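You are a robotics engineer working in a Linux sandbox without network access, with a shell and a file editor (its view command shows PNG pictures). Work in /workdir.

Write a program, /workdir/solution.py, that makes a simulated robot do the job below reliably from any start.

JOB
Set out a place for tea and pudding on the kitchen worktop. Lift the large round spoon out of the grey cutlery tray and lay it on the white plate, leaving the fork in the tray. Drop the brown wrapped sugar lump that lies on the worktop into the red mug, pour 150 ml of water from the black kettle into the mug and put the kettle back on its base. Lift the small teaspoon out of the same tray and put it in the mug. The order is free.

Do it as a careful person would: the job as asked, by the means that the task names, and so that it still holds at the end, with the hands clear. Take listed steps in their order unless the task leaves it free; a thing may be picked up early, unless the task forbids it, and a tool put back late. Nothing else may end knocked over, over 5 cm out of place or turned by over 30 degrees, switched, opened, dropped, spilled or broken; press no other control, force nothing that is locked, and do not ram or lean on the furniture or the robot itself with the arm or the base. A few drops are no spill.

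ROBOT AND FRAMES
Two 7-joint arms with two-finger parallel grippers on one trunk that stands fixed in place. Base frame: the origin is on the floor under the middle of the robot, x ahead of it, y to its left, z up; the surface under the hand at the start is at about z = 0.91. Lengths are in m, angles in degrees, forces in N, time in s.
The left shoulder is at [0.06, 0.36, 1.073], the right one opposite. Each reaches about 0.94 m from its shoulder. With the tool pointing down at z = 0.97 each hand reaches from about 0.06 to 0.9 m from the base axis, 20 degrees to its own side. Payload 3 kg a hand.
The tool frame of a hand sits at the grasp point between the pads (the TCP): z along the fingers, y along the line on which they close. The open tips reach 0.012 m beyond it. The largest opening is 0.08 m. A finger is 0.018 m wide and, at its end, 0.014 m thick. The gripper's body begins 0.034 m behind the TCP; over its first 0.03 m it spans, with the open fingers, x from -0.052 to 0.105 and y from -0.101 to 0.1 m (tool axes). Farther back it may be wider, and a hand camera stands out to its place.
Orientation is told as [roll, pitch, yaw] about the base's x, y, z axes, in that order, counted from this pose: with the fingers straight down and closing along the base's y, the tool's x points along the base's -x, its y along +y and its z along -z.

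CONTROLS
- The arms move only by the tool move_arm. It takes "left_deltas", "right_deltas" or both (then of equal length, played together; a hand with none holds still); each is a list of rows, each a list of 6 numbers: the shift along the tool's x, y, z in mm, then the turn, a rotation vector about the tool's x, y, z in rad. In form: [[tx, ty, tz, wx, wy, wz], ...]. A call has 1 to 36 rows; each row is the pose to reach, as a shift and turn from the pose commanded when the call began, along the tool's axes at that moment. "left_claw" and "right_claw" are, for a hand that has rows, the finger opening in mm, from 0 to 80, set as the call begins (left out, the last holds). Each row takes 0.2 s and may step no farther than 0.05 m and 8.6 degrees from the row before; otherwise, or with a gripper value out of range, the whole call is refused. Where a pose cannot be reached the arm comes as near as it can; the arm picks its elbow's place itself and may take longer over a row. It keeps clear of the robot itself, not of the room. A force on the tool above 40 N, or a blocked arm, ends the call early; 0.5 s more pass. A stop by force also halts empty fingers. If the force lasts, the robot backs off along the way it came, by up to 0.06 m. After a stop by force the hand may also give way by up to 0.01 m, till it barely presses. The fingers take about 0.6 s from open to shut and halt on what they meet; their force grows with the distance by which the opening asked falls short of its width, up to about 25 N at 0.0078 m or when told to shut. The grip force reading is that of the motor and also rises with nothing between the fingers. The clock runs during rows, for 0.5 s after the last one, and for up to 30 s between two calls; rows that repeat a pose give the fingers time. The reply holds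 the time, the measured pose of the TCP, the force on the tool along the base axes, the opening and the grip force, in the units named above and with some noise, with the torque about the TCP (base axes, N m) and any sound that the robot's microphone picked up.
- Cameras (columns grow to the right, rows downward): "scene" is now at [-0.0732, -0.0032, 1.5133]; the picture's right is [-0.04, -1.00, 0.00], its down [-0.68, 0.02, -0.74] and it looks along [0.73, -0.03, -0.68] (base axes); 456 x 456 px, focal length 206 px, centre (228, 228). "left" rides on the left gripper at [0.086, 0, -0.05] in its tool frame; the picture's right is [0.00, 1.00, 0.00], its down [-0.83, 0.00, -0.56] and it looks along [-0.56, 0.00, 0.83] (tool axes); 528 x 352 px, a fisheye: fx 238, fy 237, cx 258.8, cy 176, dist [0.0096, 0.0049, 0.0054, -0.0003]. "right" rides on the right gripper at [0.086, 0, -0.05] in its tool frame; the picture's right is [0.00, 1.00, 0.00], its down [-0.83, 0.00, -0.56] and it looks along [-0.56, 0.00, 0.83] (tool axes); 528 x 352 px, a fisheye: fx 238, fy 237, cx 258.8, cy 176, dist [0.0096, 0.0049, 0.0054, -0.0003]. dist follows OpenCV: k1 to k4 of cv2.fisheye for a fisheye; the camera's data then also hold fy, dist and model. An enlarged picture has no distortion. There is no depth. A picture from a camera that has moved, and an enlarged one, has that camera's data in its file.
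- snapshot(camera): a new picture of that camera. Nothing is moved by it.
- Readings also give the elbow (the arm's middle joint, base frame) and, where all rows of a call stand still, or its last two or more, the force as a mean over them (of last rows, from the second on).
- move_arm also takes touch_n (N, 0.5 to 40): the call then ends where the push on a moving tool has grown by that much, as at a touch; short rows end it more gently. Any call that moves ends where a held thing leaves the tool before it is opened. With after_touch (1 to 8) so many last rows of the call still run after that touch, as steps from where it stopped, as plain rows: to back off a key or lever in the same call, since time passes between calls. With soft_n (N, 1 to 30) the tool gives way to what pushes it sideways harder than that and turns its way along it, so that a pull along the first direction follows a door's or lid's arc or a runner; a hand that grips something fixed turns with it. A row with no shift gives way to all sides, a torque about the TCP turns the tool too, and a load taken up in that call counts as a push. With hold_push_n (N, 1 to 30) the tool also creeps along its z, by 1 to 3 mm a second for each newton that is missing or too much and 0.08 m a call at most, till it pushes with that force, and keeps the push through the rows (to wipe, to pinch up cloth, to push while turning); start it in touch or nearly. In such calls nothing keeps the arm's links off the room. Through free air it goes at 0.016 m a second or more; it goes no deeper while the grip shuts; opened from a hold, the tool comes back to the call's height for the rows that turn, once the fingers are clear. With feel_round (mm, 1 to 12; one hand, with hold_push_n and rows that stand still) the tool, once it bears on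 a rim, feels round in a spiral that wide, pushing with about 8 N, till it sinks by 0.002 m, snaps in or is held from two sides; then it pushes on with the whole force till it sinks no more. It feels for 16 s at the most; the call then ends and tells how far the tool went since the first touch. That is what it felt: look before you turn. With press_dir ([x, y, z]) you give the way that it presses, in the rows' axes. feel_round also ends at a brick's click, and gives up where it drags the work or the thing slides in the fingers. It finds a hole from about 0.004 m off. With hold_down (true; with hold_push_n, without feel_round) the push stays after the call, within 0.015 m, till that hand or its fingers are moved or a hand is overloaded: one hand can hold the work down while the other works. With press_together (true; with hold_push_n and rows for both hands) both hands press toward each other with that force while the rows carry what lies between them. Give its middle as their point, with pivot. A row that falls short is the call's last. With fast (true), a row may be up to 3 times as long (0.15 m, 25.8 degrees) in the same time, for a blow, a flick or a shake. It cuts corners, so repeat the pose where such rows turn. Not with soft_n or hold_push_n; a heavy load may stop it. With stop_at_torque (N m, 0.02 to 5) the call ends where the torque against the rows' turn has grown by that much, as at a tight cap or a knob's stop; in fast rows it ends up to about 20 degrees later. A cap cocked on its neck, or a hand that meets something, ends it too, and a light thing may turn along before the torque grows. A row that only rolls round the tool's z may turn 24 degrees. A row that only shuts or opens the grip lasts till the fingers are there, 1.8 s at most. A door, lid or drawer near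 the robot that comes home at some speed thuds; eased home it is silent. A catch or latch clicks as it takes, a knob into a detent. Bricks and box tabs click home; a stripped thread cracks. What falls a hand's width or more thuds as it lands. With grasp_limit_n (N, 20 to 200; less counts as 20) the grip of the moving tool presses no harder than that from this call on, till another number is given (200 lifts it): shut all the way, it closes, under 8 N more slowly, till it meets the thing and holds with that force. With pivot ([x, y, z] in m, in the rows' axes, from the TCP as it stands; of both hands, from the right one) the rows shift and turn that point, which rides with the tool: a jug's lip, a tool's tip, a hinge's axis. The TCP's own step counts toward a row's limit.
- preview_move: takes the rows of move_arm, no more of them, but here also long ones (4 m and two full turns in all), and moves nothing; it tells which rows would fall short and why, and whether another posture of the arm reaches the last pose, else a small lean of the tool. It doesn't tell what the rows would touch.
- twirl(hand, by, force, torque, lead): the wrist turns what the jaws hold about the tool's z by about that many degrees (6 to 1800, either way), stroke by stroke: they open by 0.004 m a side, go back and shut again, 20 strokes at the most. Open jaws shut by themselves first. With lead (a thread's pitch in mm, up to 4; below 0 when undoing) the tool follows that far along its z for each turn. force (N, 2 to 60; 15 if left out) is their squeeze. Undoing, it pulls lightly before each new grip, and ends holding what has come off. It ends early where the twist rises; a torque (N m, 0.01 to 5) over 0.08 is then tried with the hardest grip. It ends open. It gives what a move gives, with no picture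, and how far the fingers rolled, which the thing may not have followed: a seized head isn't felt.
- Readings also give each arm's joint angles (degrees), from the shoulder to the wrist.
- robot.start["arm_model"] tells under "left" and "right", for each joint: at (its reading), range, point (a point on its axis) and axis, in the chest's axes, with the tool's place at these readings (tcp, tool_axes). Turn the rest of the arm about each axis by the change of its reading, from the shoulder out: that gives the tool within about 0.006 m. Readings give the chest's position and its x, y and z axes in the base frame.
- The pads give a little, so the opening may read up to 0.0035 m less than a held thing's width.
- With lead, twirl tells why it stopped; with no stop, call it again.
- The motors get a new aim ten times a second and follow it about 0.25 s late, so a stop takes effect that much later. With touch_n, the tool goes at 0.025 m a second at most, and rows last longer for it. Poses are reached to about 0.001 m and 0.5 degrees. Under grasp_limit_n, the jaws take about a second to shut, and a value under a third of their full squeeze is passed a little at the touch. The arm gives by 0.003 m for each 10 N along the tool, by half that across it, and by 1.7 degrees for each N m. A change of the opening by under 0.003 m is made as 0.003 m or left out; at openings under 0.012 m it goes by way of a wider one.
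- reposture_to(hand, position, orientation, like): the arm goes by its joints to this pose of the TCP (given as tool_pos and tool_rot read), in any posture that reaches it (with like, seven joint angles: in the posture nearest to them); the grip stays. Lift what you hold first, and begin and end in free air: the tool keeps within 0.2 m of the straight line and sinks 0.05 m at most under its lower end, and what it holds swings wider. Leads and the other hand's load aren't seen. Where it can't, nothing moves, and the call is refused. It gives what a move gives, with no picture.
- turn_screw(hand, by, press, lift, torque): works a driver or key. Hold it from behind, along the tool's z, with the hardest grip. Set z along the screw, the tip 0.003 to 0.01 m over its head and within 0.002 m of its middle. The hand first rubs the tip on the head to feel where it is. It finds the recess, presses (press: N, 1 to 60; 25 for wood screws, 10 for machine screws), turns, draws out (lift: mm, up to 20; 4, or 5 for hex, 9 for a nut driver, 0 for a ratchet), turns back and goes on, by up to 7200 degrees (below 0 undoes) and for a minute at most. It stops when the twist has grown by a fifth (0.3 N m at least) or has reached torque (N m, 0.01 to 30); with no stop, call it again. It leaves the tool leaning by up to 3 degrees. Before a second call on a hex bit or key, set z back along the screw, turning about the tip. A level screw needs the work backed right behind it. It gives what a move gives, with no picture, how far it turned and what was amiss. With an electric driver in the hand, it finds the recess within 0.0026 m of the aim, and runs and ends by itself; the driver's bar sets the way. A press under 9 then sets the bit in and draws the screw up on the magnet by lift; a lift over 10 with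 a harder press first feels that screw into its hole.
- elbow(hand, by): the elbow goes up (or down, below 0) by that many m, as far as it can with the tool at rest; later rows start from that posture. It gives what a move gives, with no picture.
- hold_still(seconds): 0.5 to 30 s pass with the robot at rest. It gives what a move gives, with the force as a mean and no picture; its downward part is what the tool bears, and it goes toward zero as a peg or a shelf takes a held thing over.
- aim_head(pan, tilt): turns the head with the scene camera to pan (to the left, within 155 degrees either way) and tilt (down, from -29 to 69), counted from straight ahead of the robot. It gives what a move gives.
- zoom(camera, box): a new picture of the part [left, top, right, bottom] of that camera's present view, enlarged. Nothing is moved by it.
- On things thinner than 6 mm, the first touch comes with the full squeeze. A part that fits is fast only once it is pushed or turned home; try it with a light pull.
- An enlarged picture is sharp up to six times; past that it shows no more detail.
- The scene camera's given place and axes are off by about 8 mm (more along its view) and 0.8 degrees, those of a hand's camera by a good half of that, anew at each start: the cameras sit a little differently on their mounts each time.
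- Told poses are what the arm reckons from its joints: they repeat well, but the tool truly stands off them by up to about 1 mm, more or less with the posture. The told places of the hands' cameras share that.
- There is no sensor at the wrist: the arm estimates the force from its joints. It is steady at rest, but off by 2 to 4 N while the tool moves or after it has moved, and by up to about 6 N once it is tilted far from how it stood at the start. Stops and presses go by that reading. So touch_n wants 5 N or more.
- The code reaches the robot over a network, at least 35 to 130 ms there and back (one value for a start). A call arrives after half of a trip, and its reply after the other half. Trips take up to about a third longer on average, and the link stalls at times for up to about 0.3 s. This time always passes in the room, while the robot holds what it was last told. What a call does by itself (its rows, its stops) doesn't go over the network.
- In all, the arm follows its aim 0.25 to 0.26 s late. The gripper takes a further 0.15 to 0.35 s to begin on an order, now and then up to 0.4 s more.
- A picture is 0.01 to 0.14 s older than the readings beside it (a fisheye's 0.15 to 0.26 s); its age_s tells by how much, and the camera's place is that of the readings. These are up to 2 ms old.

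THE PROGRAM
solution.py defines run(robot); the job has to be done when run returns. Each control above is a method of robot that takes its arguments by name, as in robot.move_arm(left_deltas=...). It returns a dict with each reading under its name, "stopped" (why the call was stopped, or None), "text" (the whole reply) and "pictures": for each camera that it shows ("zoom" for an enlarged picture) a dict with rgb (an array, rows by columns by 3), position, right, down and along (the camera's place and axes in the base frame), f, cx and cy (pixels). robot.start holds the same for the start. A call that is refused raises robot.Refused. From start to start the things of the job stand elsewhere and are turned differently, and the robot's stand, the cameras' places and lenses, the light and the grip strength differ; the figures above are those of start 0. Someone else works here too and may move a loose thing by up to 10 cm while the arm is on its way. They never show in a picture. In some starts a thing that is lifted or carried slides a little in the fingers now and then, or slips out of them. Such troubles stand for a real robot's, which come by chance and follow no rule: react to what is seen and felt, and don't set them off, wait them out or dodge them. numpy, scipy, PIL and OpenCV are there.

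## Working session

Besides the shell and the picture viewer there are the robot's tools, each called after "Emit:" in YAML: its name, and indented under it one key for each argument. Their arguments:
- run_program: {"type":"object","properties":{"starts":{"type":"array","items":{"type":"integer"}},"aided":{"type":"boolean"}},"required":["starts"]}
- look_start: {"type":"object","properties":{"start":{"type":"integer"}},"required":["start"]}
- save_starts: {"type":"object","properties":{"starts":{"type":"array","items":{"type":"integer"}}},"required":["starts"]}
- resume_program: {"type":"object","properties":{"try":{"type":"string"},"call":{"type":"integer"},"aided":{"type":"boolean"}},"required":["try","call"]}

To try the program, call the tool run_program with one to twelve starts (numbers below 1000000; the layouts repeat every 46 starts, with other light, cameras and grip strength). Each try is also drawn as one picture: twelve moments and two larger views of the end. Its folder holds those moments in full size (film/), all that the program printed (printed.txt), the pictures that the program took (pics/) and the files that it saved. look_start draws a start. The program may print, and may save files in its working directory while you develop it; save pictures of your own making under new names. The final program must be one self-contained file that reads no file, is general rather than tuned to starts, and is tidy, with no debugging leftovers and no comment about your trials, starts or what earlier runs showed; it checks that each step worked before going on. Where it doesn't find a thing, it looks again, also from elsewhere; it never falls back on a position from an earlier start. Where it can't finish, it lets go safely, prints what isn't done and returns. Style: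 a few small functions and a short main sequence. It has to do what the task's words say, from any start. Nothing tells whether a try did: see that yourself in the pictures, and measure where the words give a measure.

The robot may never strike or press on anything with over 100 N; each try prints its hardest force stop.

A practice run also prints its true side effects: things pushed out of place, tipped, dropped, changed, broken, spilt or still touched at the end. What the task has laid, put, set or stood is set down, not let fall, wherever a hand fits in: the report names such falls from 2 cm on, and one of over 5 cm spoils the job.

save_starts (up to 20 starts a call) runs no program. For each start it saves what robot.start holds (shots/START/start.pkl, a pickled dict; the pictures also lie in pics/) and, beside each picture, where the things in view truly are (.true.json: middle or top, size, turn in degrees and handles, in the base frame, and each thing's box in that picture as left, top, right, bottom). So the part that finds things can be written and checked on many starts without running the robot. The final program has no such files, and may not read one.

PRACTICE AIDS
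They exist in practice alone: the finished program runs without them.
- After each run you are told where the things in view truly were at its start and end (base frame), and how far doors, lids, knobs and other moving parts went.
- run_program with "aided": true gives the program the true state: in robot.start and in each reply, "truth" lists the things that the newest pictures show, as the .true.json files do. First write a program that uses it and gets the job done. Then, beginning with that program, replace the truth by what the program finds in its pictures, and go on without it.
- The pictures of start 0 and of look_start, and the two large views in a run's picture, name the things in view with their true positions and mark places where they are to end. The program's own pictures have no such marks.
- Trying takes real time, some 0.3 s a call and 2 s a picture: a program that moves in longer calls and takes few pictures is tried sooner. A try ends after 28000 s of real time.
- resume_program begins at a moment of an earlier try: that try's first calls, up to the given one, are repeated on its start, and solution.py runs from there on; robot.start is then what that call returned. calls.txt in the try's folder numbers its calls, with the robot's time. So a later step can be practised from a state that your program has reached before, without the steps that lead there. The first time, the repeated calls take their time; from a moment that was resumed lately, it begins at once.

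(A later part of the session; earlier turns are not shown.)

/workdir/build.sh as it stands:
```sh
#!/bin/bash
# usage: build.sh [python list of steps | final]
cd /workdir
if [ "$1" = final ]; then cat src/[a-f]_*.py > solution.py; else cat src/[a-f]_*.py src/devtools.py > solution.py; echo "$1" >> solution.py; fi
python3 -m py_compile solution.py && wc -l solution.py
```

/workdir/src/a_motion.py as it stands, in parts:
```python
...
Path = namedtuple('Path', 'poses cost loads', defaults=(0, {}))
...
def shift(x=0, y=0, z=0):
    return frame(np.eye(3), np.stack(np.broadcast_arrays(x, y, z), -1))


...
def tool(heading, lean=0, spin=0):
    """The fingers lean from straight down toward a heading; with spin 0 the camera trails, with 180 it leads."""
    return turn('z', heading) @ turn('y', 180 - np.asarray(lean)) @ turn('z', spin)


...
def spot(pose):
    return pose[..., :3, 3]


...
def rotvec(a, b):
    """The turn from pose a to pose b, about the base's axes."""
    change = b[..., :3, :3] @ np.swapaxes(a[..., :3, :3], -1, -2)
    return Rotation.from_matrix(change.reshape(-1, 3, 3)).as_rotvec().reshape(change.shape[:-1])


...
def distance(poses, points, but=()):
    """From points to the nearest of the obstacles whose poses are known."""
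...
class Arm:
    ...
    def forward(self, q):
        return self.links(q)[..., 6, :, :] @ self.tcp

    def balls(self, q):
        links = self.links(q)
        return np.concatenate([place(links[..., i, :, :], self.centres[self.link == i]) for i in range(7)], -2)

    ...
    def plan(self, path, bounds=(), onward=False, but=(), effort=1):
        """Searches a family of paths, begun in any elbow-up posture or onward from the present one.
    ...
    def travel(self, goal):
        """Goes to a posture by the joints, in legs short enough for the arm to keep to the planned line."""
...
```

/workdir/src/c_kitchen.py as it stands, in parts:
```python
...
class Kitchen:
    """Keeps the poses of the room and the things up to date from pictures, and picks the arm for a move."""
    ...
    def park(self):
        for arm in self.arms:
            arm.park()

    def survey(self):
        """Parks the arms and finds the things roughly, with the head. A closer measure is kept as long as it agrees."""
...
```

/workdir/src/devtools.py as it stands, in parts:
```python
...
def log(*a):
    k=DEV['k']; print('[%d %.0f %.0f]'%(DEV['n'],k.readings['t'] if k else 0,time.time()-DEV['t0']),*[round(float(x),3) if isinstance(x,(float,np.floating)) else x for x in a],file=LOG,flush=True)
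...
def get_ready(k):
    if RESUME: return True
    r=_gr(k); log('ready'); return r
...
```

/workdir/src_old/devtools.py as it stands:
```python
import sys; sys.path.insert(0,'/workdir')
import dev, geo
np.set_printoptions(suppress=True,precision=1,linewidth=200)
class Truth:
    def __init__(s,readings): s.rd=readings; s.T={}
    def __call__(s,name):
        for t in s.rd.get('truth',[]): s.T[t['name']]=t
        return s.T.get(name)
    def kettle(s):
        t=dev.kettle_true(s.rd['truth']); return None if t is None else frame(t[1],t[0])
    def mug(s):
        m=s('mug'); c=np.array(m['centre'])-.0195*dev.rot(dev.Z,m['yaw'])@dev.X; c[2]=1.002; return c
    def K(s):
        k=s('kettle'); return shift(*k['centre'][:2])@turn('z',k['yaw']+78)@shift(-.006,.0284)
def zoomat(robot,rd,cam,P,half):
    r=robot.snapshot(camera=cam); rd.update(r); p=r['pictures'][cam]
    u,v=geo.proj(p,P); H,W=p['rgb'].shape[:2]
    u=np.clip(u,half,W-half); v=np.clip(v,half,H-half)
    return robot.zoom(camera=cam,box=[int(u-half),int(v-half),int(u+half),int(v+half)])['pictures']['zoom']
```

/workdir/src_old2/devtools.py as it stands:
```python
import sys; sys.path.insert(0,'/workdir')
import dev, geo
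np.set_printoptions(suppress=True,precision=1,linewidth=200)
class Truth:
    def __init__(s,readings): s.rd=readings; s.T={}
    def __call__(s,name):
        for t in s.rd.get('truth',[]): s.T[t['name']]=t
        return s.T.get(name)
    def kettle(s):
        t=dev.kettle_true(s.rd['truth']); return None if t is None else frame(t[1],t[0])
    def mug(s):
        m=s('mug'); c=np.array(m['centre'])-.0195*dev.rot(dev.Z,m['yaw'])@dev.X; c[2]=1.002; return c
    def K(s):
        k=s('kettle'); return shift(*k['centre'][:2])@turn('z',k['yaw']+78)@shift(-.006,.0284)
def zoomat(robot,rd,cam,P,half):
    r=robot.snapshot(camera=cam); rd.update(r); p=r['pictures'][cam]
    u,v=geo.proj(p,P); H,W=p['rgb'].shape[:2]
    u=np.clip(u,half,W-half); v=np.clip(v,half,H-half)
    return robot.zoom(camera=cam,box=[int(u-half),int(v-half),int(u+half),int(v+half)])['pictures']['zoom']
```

```bash
cd /workdir; cat src/e_kettle.py
```

```text
# ---------------------------------------------------------------- the kettle (its x points to the handle)

VOLUME = 150                                     # ml
LIP = np.array([-0.06, 0, 0.196])                # where the water leaves
BAR = shift(0.1115, 0, 0.159)                    # the point of the handle at which it hangs in the shut fingers
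HULL = np.concatenate([ring(radius, z)[0][::5] for radius, z in ((0.076, 0), (0.074, 0.075), (0.071, 0.15), (0.052, 0.208))]
                      + [[(-0.009, 0, 0.242), (0.056, -0.098, 0.022)]])
POUR_BOUNDS = [(0, 240), (-1, 1), (-0.15, 0.05), (-0.1, 0.1), (0, 0.06)]

# What is noted as the kettle is seized: the arm, its picture, the kettle's pose, the tool's pose in the kettle's frame,
# and the upward force on the empty hand.
Seized = namedtuple('Seized', 'arm picture stood grasp unloaded')


def pinch(lean, aside, dip, flip):
    """The tool's pose on the upper bend of the handle."""
    bend = shift(0.079, 0, 0.16) @ tool(180, lean) @ shift(z=-0.033)
    return bend @ turn('x', aside) @ turn('y', dip) @ turn('z', 180 * (flip > 0)) @ shift(z=-0.003)


def hanging(aside):
    """The tool's pose with the fingers shut round the handle's bar."""
    return BAR @ tool(180 - aside, 90, 180) @ shift(z=0.0183)


def rocked(grasp):
    """The same once the kettle is tipped, and has sunk against the fingers."""
    return BAR @ turn('y', -11) @ inv(BAR) @ grasp


def reaching(aside):
    """The same before the fingers shut."""
    return shift(0.001, 0, -0.009) @ hanging(aside) @ shift(z=0.003)


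def pouring(mug, heading, tilt, side=0):
    """The kettle's pose with its lip over the mug, or to one side of that."""
    back, up = np.interp(tilt, [45, 62], [0.05, 0.008]), np.interp(tilt, [45, 60, 70, 85], [0.12, 0.07, 0.044, 0.029])
    aside = 0.065 * np.sign(side) + 0.045 * side
    return shift(*spot(mug)) @ turn('z', heading) @ shift(back, aside, RIM + up) @ turn('y', -tilt) @ shift(*-LIP)


def swing(stand, over, bow):
    """The kettle's poses from above its stand to a tilted pose; it tilts late."""
    start, end = (spot(pose @ shift(*LIP)) for pose in (shift(z=0.05) @ stand, over))
    change = wrap(heading_of(over) - heading_of(stand))
    return [frame(np.eye(3), start + (end - start) * share + np.stack(bow, -1) * np.sin(np.pi * share))
            @ turn('z', heading_of(stand) + change * share) @ turn('y', -45 * share ** 2) @ shift(*-LIP) for share in np.linspace(0, 1, 10)]


def pour_path(poses, stand, grasp, heading, side, *bow):
    """The tool's way from above the kettle's stand to a full pour. The camera has to face the side on which the mug shows."""
    way = [pose @ grasp for pose in swing(stand, pouring(poses['mug'], heading, 45), bow)]
    way += [pouring(poses['mug'], heading, tilt, side * out) @ rocked(grasp)
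            for tilt, out in ((56, 0.01), (67, 1), (78, 0), (80, 1), (90, 0), (102, 0), (94, 1))]
    averted = np.maximum(np.sign(side) * grasp[..., 1, 2] - 0.15, 0)
    return Path(way, 2 * averted + (1 - np.abs(side)) / 5, {0: place(inv(grasp), HULL), 10: place(inv(rocked(grasp)), HULL)})


def lift_path(poses, stand, aside, *values):
    onward, start = pour_path(poses, stand, hanging(aside), *values), stand @ reaching(aside)
    return Path([start @ shift(z=-0.07), start] + onward.poses, onward.cost + (aside / 90) ** 2,
                {0: fingers(40), **{stop + 2: load for stop, load in onward.loads.items()}})


def azimuth(poses):
    """Where the handle points, counted from the back wall round by the front."""
    return (heading_of(poses['kettle']) - heading_of(poses['room'])) % 360


def on_base(poses, azimuth):
    return shift(*spot(poses['kettle'])) @ turn('z', heading_of(poses['room']) + azimuth)


def find_kettle(kitchen):
    """Measures the standing kettle from two sides: where it was last seen, else all along the wall."""
    poses = kitchen.poses
    known = [spot(poses['kettle'])] if 'kettle' in poses else []
    for x, y, _ in [*known, *place(poses['room'], [(-0.18, y, 0) for y in (0.2, 0.4, 0.6)])]:
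        pictures = [kitchen.view((x, y, SEAT + 0.13), sorted((0, 2 * wish)), (65, 85), (0.25, 0.32), wish) for wish in (-35, 35)]
        pose, score = locate_kettle(pictures, [(x, y, SEAT)])
        if score > MODELS['kettle'].least and apart(pose, shift(x, y)) < 0.115:
            poses['kettle'] = pose
            poses.setdefault('base', pose)
            return
    raise Failed('the kettle is nowhere to be seen')


def stroke(kitchen, by):
    """Pinches the handle and turns the kettle on its base by up to that much."""
    poses = kitchen.poses

    def path(part, *values):
        turning = [on_base(poses, azimuth(poses) + part * share) @ pinch(*values) for share in np.linspace(0, 1, 9)]
        return Path([turning[0] @ shift(z=-0.06), *turning, turning[-1] @ shift(z=-0.05)],
                    np.abs(by - part) / 300 + (values[1] / 150) ** 2 + (values[2] / 100) ** 2, {0: fingers(48)})

    bounds = [sorted((np.clip(by, -15, 15), np.clip(by, -110, 110))), (15, 75), (-65, 65), (-25, 25), (-1, 1)]
    values, q, arm = kitchen.choose('turn the kettle', path, bounds, ['kettle handle'])
    _, start, *turning, _ = path(*values).poses
    arm.travel(q)
    arm.grip(48)
    arm.go(start, step=0.008, touch_n=12)
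    if not 0.015 < arm.grip(0) < 0.035:
        raise Failed('the fingers missed the handle')
    arm.go(*turning, step=0.008, swing=4)
    poses['kettle'] = on_base(poses, azimuth(poses) + values[0])
    release(arm, 48, 0.05)


def turn_kettle(kitchen):
    """Turns the handle to where an arm can lift the kettle and pour."""
    poses = kitchen.poses
    find_kettle(kitchen)
    (wanted, *_), *_ = kitchen.choose('pour', lambda turned, *values: lift_path(poses, on_base(poses, turned), *values),
                                      [(90, 300), (-30, 30)] + POUR_BOUNDS, ['kettle'], 3)
    while abs(wanted - azimuth(poses)) > 5:
        stroke(kitchen, wanted - azimuth(poses))
    find_kettle(kitchen)


def in_hand(arm, picture, grasp):
    """The tool's pose in the frame of the tipped kettle, which rocks in the fingers."""
    pose = arm.pose @ shift(z=-0.0183) @ frame(grasp[:3, :3].T, (0, 0, 0)) @ inv(BAR)
    for reach, depth in (((0.002, 0.002, 0.004, 13, 12, 8), 0.005), ((0.002, 0.002, 0.002, 2, 2, 2), 0.002)):
        pose, score = fit([picture], 'kettle', pose, reach, depth, about=BAR, first=2000)
    if score < MODELS['kettle'].least / 2:
        raise Failed('the kettle does not hang in the fingers')
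    return inv(pose) @ arm.pose


def near_base(kitchen, seized):
    """The pose of the kettle that hangs over its base, from how it looked there when it was seized."""
    arm, before, stood, grasp, _ = seized
    picture, pose, points = kitchen.photo(arm.hand), arm.pose @ inv(grasp), before.skin(MODELS['kettle'], stood)
    points = points[points[:, 2] > 0.08]
    for blur, reach in ((2, (0.002, 0.002, 0.014, 14, 8, 4)), (0.5, (0.001, 0.001, 0.004, 2, 2, 1))):
        look, image = before.sample(before.detail(blur), place(stood[None], points)), picture.detail(blur)

        def likeness(poses):
            return -np.nanmean(np.sqrt(0.01 + (picture.sample(image, place(poses, points)) - look) ** 2 @ np.float32([1, 1, 1])), 1)

        pose, _ = adjust(likeness, pose, reach, BAR)
    return pose


def seize_kettle(kitchen):
    """Shuts the fingers round the handle of the standing kettle."""
    poses = kitchen.poses
    (aside, *_), q, arm = kitchen.choose('lift the kettle', lambda *values: lift_path(poses, poses['kettle'], *values),
                                         [(-30, 30)] + POUR_BOUNDS, ['kettle'])
    arm.travel(q)
    arm.grip(40)
    arm.go(poses['kettle'] @ reaching(aside), step=0.008, touch_n=12)
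    unloaded = arm.read('contact_force')[2]
    if arm.grip(0) > 0.006:
        raise Failed('the fingers do not shut round the handle')
    arm.go(poses['kettle'] @ shift(z=-0.005) @ hanging(aside), step=0.002)
    picture = kitchen.photo(arm.hand)
    stood, _ = fit([picture], 'kettle', poses['kettle'], (0.002, 0.002, 0, 8), 0.005, about=BAR)
    stood, _ = fit([picture], 'kettle', stood, (0.002, 0.002, 0.003, 2), about=BAR)
    return Seized(arm, picture, stood, inv(stood) @ arm.pose, unloaded)


def water(picture, mug):
    """How much (ml) the mug holds, from the height at which its inner wall turns bluish."""
    heights, eye = np.arange(0.006, 0.08, 0.0005), spot(picture.camera)
    wall = place(mug, ring(0.0346, 0)[0][:, None] + heights[:, None] * (0, 0, 1))
    mouth = wall + (eye - wall) * (TOP + RIM - wall[..., 2:]) / (eye[2] - wall[..., 2:])
    r, g, b = np.moveaxis(picture.sample(picture.rgb + 1, wall), -1, 0)
    shown = np.linalg.norm((mouth - spot(mug))[..., :2], axis=-1) < 0.033
    blue = np.where(shown & (g > 0.5 * np.nanpercentile(g[shown], 90)), np.log(b / r), np.nan)
    steps = np.clip(blue[:, :-6] - blue[:, 6:], -0.15, 0.15)
    counts = np.isfinite(steps).sum(0)
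    steps = ndimage.gaussian_filter1d(np.nansum(steps, 0) / (counts + 4), 1)
    log('water', heights[steps.argmax() + 3] * 1000, steps.max(), counts[[10, 40, 80]])
    if counts[heights[3:-3] > 0.03].min() < 4:
        raise Failed('the inside of the mug is hidden')
    return (heights[steps.argmax() + 3] - 0.007) * 3760 if steps.max() > 0.03 else 0


def gauge(kitchen, arm, grasp):
    """Reads the mug's level with the hand that holds the kettle beside it. Gives the grasp as it is now."""
    mug, picture = kitchen.poses['mug'], kitchen.photo(arm.hand)
    if not kitchen.stays(picture, 'mug'):
        raise Failed('the mug has been moved')
    close = kitchen.photo(arm.hand, place(mug, ring(0.05, RIM)[0]))
    mug, _ = fit([close], 'mug', mug, (0.008, 0.008))
    kitchen.volume = water(close, fit([close], 'mug', mug, (0.001, 0.001), depth=0.001)[0])
    return in_hand(arm, picture, grasp)


def pour(kitchen, arm, grasp, heading, side):
    """Pours in short dips and reads the level after each. The dips deepen till water comes, and grow shallow toward the end."""
    tipped = rocked(grasp)

    def aim(tilt, side=0):
        stray = place(tipped @ inv(grasp), [LIP])[0] - LIP
        return pouring(kitchen.poses['mug'], heading, tilt, side) @ shift(*-stray) @ tipped

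    dry, dip, volumes = 72, 3.5, []            # a tilt at which no water comes, and how far a dip goes beyond it
    while dry < 100 and len(volumes) < 30:
        arm.go(aim(dry - 5, side), step=0.012, swing=2.5)
        grasp = gauge(kitchen, arm, grasp)
        volumes.append(kitchen.volume)
        log('tilt', dry + dip, 'dip', dip, 'volume', kitchen.volume)
        if kitchen.volume > VOLUME - 4:
            return
        if kitchen.volume < volumes[0] + 5:
            dry += dip
        else:
            dose, wanted = volumes[-1] - volumes[-2], min(35, 0.65 * (VOLUME - kitchen.volume))
            dry, dip = dry + dose / 38, np.clip(dip + (wanted - dose) / 11, -2, 6.5)
        arm.go(aim(dry - 5), step=0.012, swing=2.5)
        arm.go(*[aim(dry + dip)] * 3, aim(dry - 5), step=0.012, swing=2.5, rest=5)
    raise Failed('the kettle is empty')


def set_kettle_down(kitchen, seized, seat):
    """Lowers the kettle onto its base until it stands there as it did before, and lets go."""
    arm = seized.arm
    for rise in (0, 0.02, 0.02):
        arm.move(shift(z=rise) @ arm.pose, step=0.004)
        for _ in range(2):
            arm.move(shift(z=0.015) @ seat @ inv(near_base(kitchen, seized)) @ arm.pose, step=0.005, swing=2)
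        arm.move(shift(z=-0.02) @ arm.pose, step=0.002)
        kitchen.poses['kettle'] = near_base(kitchen, seized)
        log('stands', spot(inv(seat) @ kitchen.poses['kettle']) * 1000, np.degrees(rotvec(seat, kitchen.poses['kettle'])))
        if np.linalg.norm(spot(kitchen.poses['kettle']) - spot(seat)) < 0.009:
            break
    arm.move(shift(z=-0.004) @ arm.pose)
    release(arm, 40, 0.07)


def serve(kitchen, arm, grasp, seat):
    """Carries the lifted kettle to the mug, pours, and comes back through the same postures."""
    def path(*values):
        return pour_path(kitchen.poses, seat, grasp, *values)

    values, *_ = kitchen.choose('carry the kettle on', path, POUR_BOUNDS, ['kettle'], busy=arm)
    way = path(*values).poses[:10]
    arm.go(*way, step=0.02, swing=3)
    posture = arm.q
    try:
        pour(kitchen, arm, grasp, *values[:2])
    finally:
        arm.go(way[-1], step=0.02, swing=3)
        arm.travel(posture)
        arm.go(*way[::-1], step=0.02, swing=3)


def pour_water(kitchen):
    poses = kitchen.poses
    fetch_mug(kitchen)
    turn_kettle(kitchen)
    kitchen.survey()
    if apart(poses['mug'], poses['goal']) > 0.05:
        raise Failed('the mug has been moved')
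    seized = seize_kettle(kitchen)
    arm, seat = seized.arm, seized.stood
    if apart(seat, poses['base']) > 0.015:
        seat = frame(seat[:3, :3], spot(poses['base']))
    try:
        arm.go(shift(z=0.055) @ arm.pose, step=0.004)
        hangs = near_base(kitchen, seized)
        log('weight', seized.unloaded, arm.read('contact_force')[2])
        if seized.unloaded - arm.read('contact_force')[2] < 3:
            raise Failed('the kettle does not hang in the fingers')
        seat = seat @ turn('z', heading_of(inv(seat) @ hangs))
        serve(kitchen, arm, inv(hangs) @ arm.pose, seat)
    finally:
        set_kettle_down(kitchen, seized, seat)


def water_poured(kitchen):
    """Tells whether the level last read was right, and the kettle stands on its base."""
    if kitchen.volume > VOLUME - 10:
        find_kettle(kitchen)
        return apart(kitchen.poses['kettle'], kitchen.poses['base']) < 0.02
```

```bash
cd /workdir; cat src/devtools.py; cat h12.py; cat tst.py; cat ed.py
```

```text
# ================================================================ DEV ONLY
import sys, time, pickle; sys.path.insert(0,'/workdir')
import dev, geo
np.set_printoptions(suppress=True,precision=1,linewidth=220)
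DEV={'T':{},'k':None,'n':0,'t0':time.time()}
def log(*a):
    k=DEV['k']; print('[%d %.0f %.0f]'%(DEV['n'],k.readings['t'] if k else 0,time.time()-DEV['t0']),*[round(float(x),3) if isinstance(x,(float,np.floating)) else x for x in a],file=LOG,flush=True)
LOG=open('log.txt','w'); CHEAT=False
_print=print
def print(*a,**o):
    if 'file' not in o: log('PRINT',*a)
    _print(*a,**o)
class Spy:
    def __init__(s,r): s.r=r; s.start=r.start; s.Refused=r.Refused; s.up(r.start)
    def up(s,r):
        if r.get('truth'):
            DEV['last']=r['truth']
            for t in r['truth']:
                old=DEV['T'].get(t['name'])
                if 'centre' in t: DEV['T'][t['name']]=t
                if old and 'centre' in t and 'centre' in old and t['name'] in ('mug','side plate','spoon tray','kettle base','fork','spoon','teaspoon','wrapped sugar lump') and np.linalg.norm(np.subtract(old['centre'],t['centre']))>.004:
                    w=[(r.get(h+'_width',1),np.linalg.norm(np.subtract(r.get(h+'_tool_pos',[9]*3),t['centre']))) for h in ('left','right')]
                    if not any(a<.025 and b<.1 for a,b in w): log('MOVED',t['name'],old['centre'],t['centre'],old.get('yaw'),t.get('yaw'),'tool at',min(b for a,b in w))
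            kk=dev.kettle_true(r['truth'])
            if kk is not None: DEV['kettle']=frame(kk[1],kk[0])
    def __getattr__(s,n):
        def f(**a):
            DEV['n']+=1
            if time.time()-DEV['t0']>1100: raise SystemExit('too slow')
            try: r=getattr(s.r,n)(**a)
            except s.r.Refused as e: log('REFUSED',n,e,a if n!='move_arm' else ''); raise
            s.up(r)
            if r.get('stopped') and 'touch_n' not in a: log('STOP',n,r['stopped'][:150])
            if n in ('reposture_to','move_arm') and hasattr(DEV['k'],'arms') and 'room' in DEV['k'].poses:
                h=a.get('hand') or ('left' if 'left_deltas' in a else 'right'); A=DEV['k'].arms[h=='right']; q=np.array(r[h+'_joint angles'])
                if n=='reposture_to': want=np.array(a['like'])
                else:
                    want=A.q
                    for d in a[h+'_deltas']: want=A.solve(A.pose@frame(Rotation.from_rotvec(d[3:]).as_matrix(),np.array(d[:3])/1000),want,3)[0]
                gap=A.clearance(q,A.load,['kettle','mug'])[0]
                if np.linalg.norm(A.balls(q)-A.balls(want),axis=1).max()>.03 or gap<0.003 or (r.get('stopped') and 'touch_n' not in a): log('DEVIATES',n,h,'from',A.q,'want',want,'got',q,'gap',gap)
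            for l in r.get('text','').split('\n'):
                if 'sound' in l.lower() or 'short' in l: log('TEXT',l[:200])
            return r
        return f
def true_pose(name):
    T=DEV['T']; name=name.split()[0]
    if name=='kettle' and T.get(name,{}).get('tilt',0)>1: return DEV.get('kettle')
    t=T.get({'sugar':'wrapped sugar lump','plate':'side plate','tray':'spoon tray'}.get(name,name))
    if t is None: return None
    p=shift(*t['centre'][:2],t['foot_top_z'][0])@turn('z',t['yaw'])
    return p@shift(-.0195) if name=='mug' else p@shift(-.029) if name=='kettle' else p@turn('z',-90) if name=='tray' else p
def off(name,pose):
    g=true_pose(name)
    if g is None: return ''
    d=inv(g)@pose; return 'err %s rot %s'%(spot(d)*1000,np.degrees(rotvec(np.eye(4),d)))
def wrap_(owner,name,after):
    old=owner[name] if isinstance(owner,dict) else getattr(owner,name)
    def f(*a,**o):
        t=time.time(); r=old(*a,**o); after(r,time.time()-t,*a,**o); return r
    f.__name__=name
    if isinstance(owner,dict): owner[name]=f
    else: setattr(owner,name,f)
G=globals()
_init=Kitchen.__init__
RESUME=None
def init(k,robot):
    DEV['k']=k; k.readings={'t':0}
    if not RESUME: return _init(k,Spy(robot))
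    import glob
    k.robot,k.readings,k.poses,k.volume,k.corrections=Spy(robot),dict(robot.start),{},0,{}
    for f in sorted(glob.glob('/workdir/runs/%s/d*.pkl'%RESUME[0])):
        d=pickle.load(open(f,'rb')); k.corrections[d['camera']]=d['raw'][1]
        if int(f.split('/d')[-1].split('_')[0])<=RESUME[1]: P=d['poses']
    k.poses.update(P)
    l,r=k.arms=[Arm(k.robot,h,k.poses,k.readings) for h in ('left','right')]; l.other,r.other=r,l
Kitchen.__init__=init
_gr=Kitchen.get_ready
def get_ready(k):
    if RESUME: return True
    r=_gr(k); log('ready'); return r
Kitchen.get_ready=get_ready
_scan=scan
def scan(*a): r=_scan(*a); DEV['scan']=DEV.get('scan',[])+[round(float(r[1]),2)]; return r
_fit=fit
def fit(*a,**o): r=_fit(*a,**o); DEV['fit']=round(float(r[1]),2); return r
_P=Picture.__init__
def P_init(s,data,correction=np.eye(4)): _P(s,data,correction); s.raw=({a:b for a,b in data.items()},correction)
Picture.__init__=P_init
def dump(pic,what,**more):
    k=DEV['k']; T={n:true_pose(n) for n in ('mug','sugar','plate','tray','spoon','teaspoon','fork','kettle')}
    pickle.dump(dict(raw=pic.raw,what=what,true=T,seen=[t['name'] for t in DEV.get('last',[])],poses=dict(k.poses),tools={a.hand:a.pose for a in k.arms},**more),open('d%03d_%s.pkl'%(DEV['n'],what),'wb'))
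wrap_(Kitchen,'photo',lambda r,t,k,c,*a:dump(r,sys._getframe(2).f_code.co_name,camera=c))
_sees=Kitchen.sees
def sees(k,p,n,*a,**o):
    r=_sees(k,p,n,*a,**o); log('sees',n,r,DEV.pop('scan',None),off(n,k.poses[n]) if r else '')
    if CHEAT and true_pose(n) is not None: k.poses[n]=true_pose(n); return True
    return r
Kitchen.sees=sees
wrap_(Kitchen,'survey',lambda r,t,k:log('survey',DEV.pop('scan',None),*[n+' '+(off(n,k.poses[n])[4:].split(' rot')[0] if n in k.poses else 'NONE') for n in ('plate','tray','sugar','mug','kettle')]))
def cheat(r,t,k):
    for n in ('plate','tray','sugar','mug','kettle'):
        if CHEAT and true_pose(n) is not None: k.poses[n]=true_pose(n)
wrap_(Kitchen,'survey',cheat)
wrap_(Arm,'plan',lambda r,t,*a,**o:DEV.setdefault('merits',[]).append(round(float(r[0]),2)))
def _ch(r,t,k,task,*a,**o):
    m=DEV.pop('merits')
    if max(m)<1.2 or 'view' not in task: log('choose',task,r[2].hand,m,r[0].round(2).tolist(),'%.0fs'%t)
wrap_(Kitchen,'choose',_ch)
wrap_(Arm,'grip',lambda r,t,a,o:o or log('grip',a.hand,r))
wrap_(Arm,'touch',lambda r,t,a,p:log('touch',r,'short by',(spot(a.pose)-spot(p))*1000,'z',spot(a.pose)[2]))
wrap_(G,'find_kettle',lambda r,t,k:log('kettle',DEV['fit'],off('kettle',k.poses['kettle']),'z',spot(k.poses['kettle'])[2],'base',DEV['T'].get('kettle base',{}).get('centre'),'true',spot(DEV.get('kettle',np.eye(4)))*1000))
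def _ih(r,t,arm,p,g,*a):
    k=DEV.get('kettle'); s=''
    if k is not None: s='true tilt %s'%np.degrees([np.arctan2(k[2,0],k[2,2]),np.arcsin(k[2,1])])
    if k is not None and true_pose('mug') is not None: s+=' lip %s'%((place(k,[LIP])[0]-spot(true_pose('mug')))*1000)
    b=DEV['T'].get('kettle base',{}).get('centre')
    if k is not None and b and np.linalg.norm(spot(k)-b)<.1: s+=' on base %s'%((spot(k)-b)*1000)
    log('in hand',DEV['fit'],'tcp',spot(r)*1000,'dir',np.degrees([np.arctan2(r[1,2],-r[0,2]),np.arcsin(r[2,2]),np.arcsin(r[2,1])]),off('kettle',arm.pose@inv(r)),s)
wrap_(G,'in_hand',_ih)
_stays=Kitchen.stays
def stays(k,p,n):
    DEV.pop('scan',None); r=_stays(k,p,n); sc=DEV.pop('scan'); log('stays',n,r,max(sc[:len(sc)//2]),max(sc[len(sc)//2:])); return r
Kitchen.stays=stays
wrap_(G,'attempt',lambda r,t,k,s,c:log('=== DONE' if r else '=== FAILED',s.__name__,'real %.0fs'%t))
def _nb(r,t,k,z):
    T=DEV.get('kettle'); s=''
    if T is not None:
        s='true tilt %s'%np.degrees([np.arctan2(T[2,0],T[2,2]),np.arcsin(T[2,1])]); b=DEV['T'].get('kettle base',{}).get('centre')
        if b: s+=' on base %s'%((spot(T)-b)*1000)
    log('near base',off('kettle',r),s,'force',z.arm.read('contact_force'))
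wrap_(G,'near_base',_nb)
wrap_(G,'seize_kettle',lambda r,t,k:log('seized',DEV['fit'],off('kettle',r.stood)))
exec(open('tst.py').read().split("if __name__")[0])
import sys,pickle,glob,re
for run in sorted(glob.glob('runs/0[234]*_start*')):
    try: lines=[l for l in open(run+'/log.txt') if 'REFUSED reposture' in l]
    except Exception: continue
    seen=set()
    for l in lines:
        n=int(l[1:].split()[0]); a=eval(l[l.index('{'):]); q=np.array(a['like'])
        if str(q.round()) in seen: continue
        seen.add(str(q.round()))
        fs=[f for f in sorted(glob.glob(run+'/d*.pkl')) if int(f.split('/d')[-1][:3])<=n]
        k=fake(int(run.split('start')[1])%46); d=pickle.load(open(fs[-1],'rb')); k.poses.clear(); k.poses.update(d['poses']); A=k.arms[a['hand']=='right']
        o=A.other; o.rest=o.solve(d['tools'][o.hand],o.rest,30)[0]
        B=A.balls(q); out={}
        for name in k.poses:
            if any(b.startswith(name) for b in BULK):
                g=(distance({name:k.poses[name]},B)-A.radii)[3:]; out[name]=(round(float(g.min()),3),int(g.argmin()+3))
        print(run[5:],n,a['hand'],q.round(),{n:v for n,v in out.items() if v[0]<.08},'other %.3f'%least_gap(B,o.balls(o.rest),A.radii[:,None]+o.radii),spot(d['tools'][o.hand]))
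import geo, types, time, numpy as np
from layouts import truth
import study
for f in ('a_motion','b_vision','c_kitchen','d_job','e_kettle'): exec(open(f'src/{f}.py').read())
np.set_printoptions(suppress=True,precision=3,linewidth=220)
def setup(s,park=False):
    st=geo.start(s); o,K=geo.kframe(s); K=frame(K,o); robot=types.SimpleNamespace(start=st); sp={'room':K@shift(.18,-.374),'head':np.eye(4)}; rd=dict(st)
    L,R=Arm(robot,'left',sp,rd),Arm(robot,'right',sp,rd); L.other,R.other=R,L
    if park:
        T=truth(s); at=lambda n,z=TOP:shift(*T[n]['centre'][:2],z)@turn('z',T[n]['yaw'])
        sp.update(mug=shift(*study.mugof(s)[:2],TOP)@turn('z',T['mug']['yaw']),sugar=at('wrapped sugar lump'),plate=at('side plate'),tray=K@shift(-.26,.315,TOP),spoon=K@shift(-.26,.26,.914),teaspoon=K@shift(-.26,.35,.914),kettle=K@shift(z=SEAT)@turn('z',-78),base=K@shift(z=SEAT))
        for A in (L,R):
            A.go=lambda *a,**o:None; A.travel=lambda q,A=A: rd.update({f'{A.hand}_joint angles':q}); A.clear_out()
    return L,R,K
def fake(s):
    L,R,K=setup(s,True); k=Kitchen.__new__(Kitchen); k.arms=[L,R]; k.poses=L.poses; k.readings=L.readings; k.find=lambda *a:None; k.K=K
    return k
def edit(f,*pairs):
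    s=open(f).read()
    for a,b in pairs:
        assert s.count(a)==1,(f,a,s.count(a))
        s=s.replace(a,b)
    open(f,'w').write(s)
```

```bash
cd /workdir; ls runs | tail -20; grep -n "REFUSED" runs/040*12/log.txt | cut -c1-420 | head -30; grep -c REFUSED runs/0[234]*_start*/log.txt | grep -v ":0"
```

```text
033_start3
034_start2
034_start5
035_start2
036_start4
036_start9
037_start13
037_start21
037_start31
037_start42
038_start1
038_start31
038_start45
038_start6
039_start31
039_start45
040_start12
040_start17
040_start3
040_start31
16:[74 140 179] REFUSED reposture_to it found no way there; nothing moved {'hand': 'left', 'position': [0.6253512586596672, -0.24688780392960763, 1.1424909198778588], 'orientation': [63.32510328300196, 22.34261499674093, -78.34285366565912], 'like': [37.9909882483145, 67.05897631664583, 66.3880896115688, 41.21732176313488, -123.27689970232436, 98.14491309151387, -24.14391321368908]}
17:[75 140 179] REFUSED reposture_to it found no way there; nothing moved {'hand': 'left', 'position': [0.6253512586596672, -0.24688780392960763, 1.1424909198778588], 'orientation': [63.32510328300196, 22.34261499674093, -78.34285366565912], 'like': [37.9909882483145, 67.05897631664583, 66.3880896115688, 41.21732176313488, -123.27689970232436, 98.14491309151387, -24.14391321368908]}
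18:[77 141 180] REFUSED reposture_to it found no way there; nothing moved {'hand': 'left', 'position': [0.6253512586596672, -0.24688780392960763, 1.1424909198778588], 'orientation': [63.32510328300196, 22.34261499674093, -78.34285366565912], 'like': [37.9909882483145, 67.05897631664583, 66.3880896115688, 41.21732176313488, -123.27689970232436, 98.14491309151387, -24.14391321368908]}
19:[79 142 181] REFUSED reposture_to it found no way there; nothing moved {'hand': 'left', 'position': [0.6253512586596672, -0.24688780392960763, 1.1424909198778588], 'orientation': [63.32510328300196, 22.34261499674093, -78.34285366565912], 'like': [37.9909882483145, 67.05897631664583, 66.3880896115688, 41.21732176313488, -123.27689970232436, 98.14491309151387, -24.14391321368908]}
20:[81 144 182] REFUSED reposture_to it found no way there; nothing moved {'hand': 'left', 'position': [0.6253512586596672, -0.24688780392960763, 1.1424909198778588], 'orientation': [63.32510328300196, 22.34261499674093, -78.34285366565912], 'like': [37.9909882483145, 67.05897631664583, 66.3880896115688, 41.21732176313488, -123.27689970232436, 98.14491309151387, -24.14391321368908]}
89:[298 585 1014] REFUSED reposture_to it found no way there; nothing moved {'hand': 'left', 'position': [0.3764616110128995, -0.4110074308613768, 1.0178954425361892], 'orientation': [2.5444437451708134e-14, -21.590832976640076, -98.90708025255086], 'like': [38.02921555816311, 62.4859531352739, 56.50018781068774, 55.23564551420243, -41.23419456735461, 61.49037329043649, -19.36572687356527]}
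90:[299 585 1014] REFUSED reposture_to it found no way there; nothing moved {'hand': 'left', 'position': [0.3764616110128995, -0.4110074308613768, 1.0178954425361892], 'orientation': [2.5444437451708134e-14, -21.590832976640076, -98.90708025255086], 'like': [38.02921555816311, 62.4859531352739, 56.50018781068774, 55.23564551420243, -41.23419456735461, 61.49037329043649, -19.36572687356527]}
91:[301 586 1015] REFUSED reposture_to it found no way there; nothing moved {'hand': 'left', 'position': [0.3764616110128995, -0.4110074308613768, 1.0178954425361892], 'orientation': [2.5444437451708134e-14, -21.590832976640076, -98.90708025255086], 'like': [38.02921555816311, 62.4859531352739, 56.50018781068774, 55.23564551420243, -41.23419456735461, 61.49037329043649, -19.36572687356527]}
92:[303 587 1016] REFUSED reposture_to it found no way there; nothing moved {'hand': 'left', 'position': [0.3764616110128995, -0.4110074308613768, 1.0178954425361892], 'orientation': [2.5444437451708134e-14, -21.590832976640076, -98.90708025255086], 'like': [38.02921555816311, 62.4859531352739, 56.50018781068774, 55.23564551420243, -41.23419456735461, 61.49037329043649, -19.36572687356527]}
93:[306 589 1017] REFUSED reposture_to it found no way there; nothing moved {'hand': 'left', 'position': [0.3764616110128995, -0.4110074308613768, 1.0178954425361892], 'orientation': [2.5444437451708134e-14, -21.590832976640076, -98.90708025255086], 'like': [38.02921555816311, 62.4859531352739, 56.50018781068774, 55.23564551420243, -41.23419456735461, 61.49037329043649, -19.36572687356527]}
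100:[340 661 1094] REFUSED reposture_to it found no way there; nothing moved {'hand': 'left', 'position': [0.37569171286820213, -0.40987973649387366, 1.0172333533418372], 'orientation': [0.0, -22.717408708388955, -96.75188006888938], 'like': [52.51667315878689, 49.83356092773638, 22.40711184846057, 60.66122126170193, -6.3720526116065095, 52.155417284751955, -29.239637284157816]}
101:[341 661 1094] REFUSED reposture_to it found no way there; nothing moved {'hand': 'left', 'position': [0.37569171286820213, -0.40987973649387366, 1.0172333533418372], 'orientation': [0.0, -22.717408708388955, -96.75188006888938], 'like': [52.51667315878689, 49.83356092773638, 22.40711184846057, 60.66122126170193, -6.3720526116065095, 52.155417284751955, -29.239637284157816]}
102:[343 662 1096] REFUSED reposture_to it found no way there; nothing moved {'hand': 'left', 'position': [0.37569171286820213, -0.40987973649387366, 1.0172333533418372], 'orientation': [0.0, -22.717408708388955, -96.75188006888938], 'like': [52.51667315878689, 49.83356092773638, 22.40711184846057, 60.66122126170193, -6.3720526116065095, 52.155417284751955, -29.239637284157816]}
103:[345 664 1098] REFUSED reposture_to it found no way there; nothing moved {'hand': 'left', 'position': [0.37569171286820213, -0.40987973649387366, 1.0172333533418372], 'orientation': [0.0, -22.717408708388955, -96.75188006888938], 'like': [52.51667315878689, 49.83356092773638, 22.40711184846057, 60.66122126170193, -6.3720526116065095, 52.155417284751955, -29.239637284157816]}
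104:[347 666 1099] REFUSED reposture_to it found no way there; nothing moved {'hand': 'left', 'position': [0.37569171286820213, -0.40987973649387366, 1.0172333533418372], 'orientation': [0.0, -22.717408708388955, -96.75188006888938], 'like': [52.51667315878689, 49.83356092773638, 22.40711184846057, 60.66122126170193, -6.3720526116065095, 52.155417284751955, -29.239637284157816]}
runs/025_start0/log.txt:1
runs/026_start64/log.txt:1
runs/031_start3/log.txt:1
runs/040_start12/log.txt:15
```

```bash
cd /workdir; grep -n "reposture" runs/040_start12/calls.txt | head -8 | cut -c1-330; echo; sed -n '290,300p' runs/040_start12/calls.txt | cut -c1-330; grep -h REFUSED runs/025_start0/log.txt runs/026_start64/log.txt runs/031_start3/log.txt | cut -c1-400
```

```text
8:8 7.3 s reposture_to
9:9 9.4 s reposture_to
10:10 10.7 s reposture_to
12:12 13.3 s reposture_to
18:18 23.1 s reposture_to
19:19 24.8 s reposture_to
20:20 26.5 s reposture_to
23:23 33.4 s reposture_to

290 581.5 s reposture_to
291 583.7 s reposture_to
292 585.0 s reposture_to
293 586.0 s reposture_to
294 587.2 s reposture_to
295 588.2 s reposture_to
296 589.1 s reposture_to
297 590.7 s move_arm
298 593.2 s move_arm
299 595.7 s reposture_to
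300 597.7 s reposture_to
[123 251] REFUSED reposture_to it found no way there; nothing moved {'hand': 'left', 'position': [0.6978958132492152, 0.029909763957749302, 1.1460695360474706], 'orientation': [56.796296555311486, -7.58239762982663, -83.3168415058009], 'like': [5.60768756541718, 12.90820733128234, 25.09696042960024, 106.19880086646427, -77.82619052104343, 30.300263019481083, 8.697509152280345]}
[32 61 141] REFUSED reposture_to it found no way there; nothing moved {'hand': 'right', 'position': [0.6615280640405153, 0.011478683650600452, 1.113955037831035], 'orientation': [-37.67110052430638, 0.04587597283807621, 85.65013649934933], 'like': [13.285770128402955, 15.195563187443105, 23.689888916006737, 102.93153100284405, -46.49641873276221, 41.34740581115045, -21.012352526096276]}
[72 699 126] REFUSED reposture_to it found no way there; nothing moved {'hand': 'right', 'position': [0.36043372737781704, -0.18848469625004016, 1.485260413308176], 'orientation': [-61.121217997405225, 6.238296149741149, 40.98857133916059], 'like': [12.404661273171975, -32.531909907496484, 30.213188583165724, 100.81081646424865, -47.24679462546901, 103.3662533562579, -19.786519779773386]}
```

```bash
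cd /workdir; sed -i 's/>1100: raise SystemExit/>2000: raise SystemExit/' src/devtools.py
cat > src/x6.py <<'EOF'
def run(robot):
    k=Kitchen(robot); k.get_ready(); k.survey(); L,R=k.arms
    log('rests',L.q,spot(L.pose)*1000,R.q,spot(R.pose)*1000)
    def parts(A,q):
        B=A.balls(q); o=A.other; O=o.balls(o.q); D=np.linalg.norm(B[:,None]-O,axis=2)-A.radii[:,None]-o.radii; i=np.unravel_index(D.argmin(),D.shape)
        return 'other %.3f %s head %.3f'%(D.min(),i,(distance({'head':np.eye(4)},B)-A.radii).min())
    for trial in range(2):
        for q in ([38.03,62.49,56.5,55.24,-41.23,61.49,-19.37],[37.99,67.06,66.39,41.22,-123.28,98.14,-24.14]):
            q=np.array(q); log('goal',q,parts(L,q))
            try: L.travel(q); log('reached',L.q)
            except Failed as e:
                log('failed at',L.q,parts(L,L.q))
                rows=inv(L.pose)@L.forward(np.linspace(L.q,q,8)[1:])
                d=np.hstack([1000*spot(rows),rotvec(np.eye(4),rows)]).tolist()
                log(k.robot.preview_move(left_deltas=d)['text'])
            L.park()
        _,_,rest=R.plan(lambda x,y,z,h:Path([shift(x,y,z)@tool(h)]),[(0.1,0.2),(-0.65,-0.55),(1.25,1.3),(-90,0)])
        if trial==0: R.travel(rest); R.rest=rest; R.parked=True; log('new rest',R.q,spot(R.pose)*1000)
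EOF
./build.sh "$(cat src/x6.py)"
```

```text
1428 solution.py
```

Emit:
run_program:
  starts: [12]
  aided: true

```text
start 12: the program ran to its end; ended at 142 s after 93 calls; force stops 0; side effects: none; picture: runs/041_start12/film.png
truly, at the start (base frame, m): spoon middle [0.4, 0.125, 0.917], turned 0.0 degrees; side plate middle [0.311, -0.089, 0.921], turned -8.0 degrees; wrapped sugar lump middle [0.371, -0.448, 0.916], turned 84.0 degrees; mug middle [0.418, -0.273, 0.956], turned 32.0 degrees; kettle middle [0.666, -0.164, 1.03], turned -78.0 degrees; teaspoon middle [0.4, 0.215, 0.917], turned 0.0 degrees; kettle lid middle [0.661, -0.139, 1.136], turned to -0.0 degrees (shut 0.0, open 82.0); spoon tray middle [0.4, 0.18, 0.925], turned 90.0 degrees
truly, at the end (base frame, m): spoon middle [0.4, 0.125, 0.917], turned 0.0 degrees; side plate middle [0.311, -0.089, 0.921], turned -8.0 degrees; wrapped sugar lump middle [0.371, -0.448, 0.916], turned 84.0 degrees; mug middle [0.418, -0.273, 0.956], turned 32.0 degrees; kettle middle [0.666, -0.164, 1.03], turned -78.0 degrees; teaspoon middle [0.4, 0.215, 0.917], turned 0.0 degrees; tap lever middle [0.623, 0.526, 1.064], turned to -0.0 degrees (shut 0.0, open 28.0); dish cloth middle [0.608, 0.605, 0.997], its own corners [[0.633, 0.57, 0.944], [0.598, 0.656, 0.957], [0.579, 0.651, 0.958], [0.611, 0.564, 0.945]], 20% lying open; fork middle [0.4, 0.265, 0.917], turned 0.0 degrees
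truly, parts that move: kettle lid turns from 0 (shut) to 82 (open) degrees: -0 at the start, -0 to -0 on the way, -0 at the end; glass cupboard door turns from 0 (shut) to 95 (open) degrees: 0 at the start, 0 to 0 on the way, 0 at the end; tap lever turns from 0 (shut) to 28 (open) degrees: -0 at the start, -0 to -0 on the way, -0 at the end; kettle switch turns from 0 (shut) to 14 (open) degrees: 0 at the start, 0 to 0 on the way, 0 at the end; cutlery drawer slides from 0 (shut) to 420 (open) mm: 0 at the start, 0 to 0 on the way, 0 at the end; portion drawer slides from 0 (shut) to 420 (open) mm: 0 at the start, 0 to 0 on the way, 0 at the end; fridge door turns from 0 (shut) to 105 (open) degrees: 0 at the start, 0 to 0 on the way, 0 at the end; plate cupboard door turns from 0 (shut) to 95 (open) degrees: 0 at the start, 0 to 0 on the way, 0 at the end
```

```bash
cd /workdir; cut -c1-600 runs/041_start12/log.txt | grep -v "REFUSED"; grep -c REFUSED runs/041_start12/log.txt
```

```text
[15 17 18] ready
[18 18 25] survey [0.91, 0.76, 0.59, 0.84] plate [-4.  -3.1  0. ] tray [-9.7 -8.6  0. ] sugar [-0.8  0.2  0. ] mug [-2.3  1.2  0. ] kettle [1.6 0.9 0. ]
[18 18 25] rests [-37.6 -39.4   3.  136.    1.9  83.3 -28.1] [ 345.7  548.8 1200.2] [ -2.6 -40.3   1.3 125.6   0.8  94.5  17.6] [ 383.3 -363.  1273.8]
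[18 18 25] goal [ 38.   62.5  56.5  55.2 -41.2  61.5 -19.4] other 0.016 (np.int64(17), np.int64(23)) head 0.160
[36 41 46] failed at [ 42.8  57.2  51.5  67.4 -41.6  67.2 -22.1] other 0.034 (np.int64(26), np.int64(0)) head 0.131
[37 41 46] TEXT left hand would fall short: row 5, 6, 7 (row 5: the arm would meet the other arm; short by 0.01 m and 2.0 degrees; no clear posture reaches the last pose from here; it does with the tool turned by [-1
[37 41 46] left hand would fall short: row 5, 6, 7 (row 5: the arm would meet the other arm; short by 0.01 m and 2.0 degrees; no clear posture reaches the last pose from here; it does with the tool turned by [-12.0, -8.0, 4.0] degrees about the base axes)
[42 53 57] goal [  38.    67.1   66.4   41.2 -123.3   98.1  -24.1] other 0.018 (np.int64(17), np.int64(24)) head 0.164
[55 68 73] failed at [  40.5   65.5   52.2   44.4 -105.6   86.   -24.6] other 0.065 (np.int64(17), np.int64(23)) head 0.153
[56 68 73] TEXT left hand would fall short: row 3, 4, 5, 6, 7 (row 3: the arm would meet the other arm; short by 0.005 m and 1.0 degrees; no clear posture reaches the last pose from here; it does with the tool turned
[56 68 73] left hand would fall short: row 3, 4, 5, 6, 7 (row 3: the arm would meet the other arm; short by 0.005 m and 1.0 degrees; no clear posture reaches the last pose from here; it does with the tool turned by [-3.0, -7.0, -13.0] degrees about the base axes)
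[69 97 100] new rest [-40.9 -53.2 -23.2 131.9 -18.6  98.7 -58.2] [  99.9 -649.3 1250.5]
[69 97 100] goal [ 38.   62.5  56.5  55.2 -41.2  61.5 -19.4] other 0.133 (np.int64(19), np.int64(0)) head 0.160
[75 107 109] reached [ 38.1  62.4  56.5  55.1 -41.   61.8 -19.6]
[80 118 118] goal [  38.    67.1   66.4   41.2 -123.3   98.1  -24.1] other 0.216 (np.int64(14), np.int64(0)) head 0.164
[87 130 130] reached [  39.1   65.    60.3   40.9 -117.1   96.2  -23.4]
10
```

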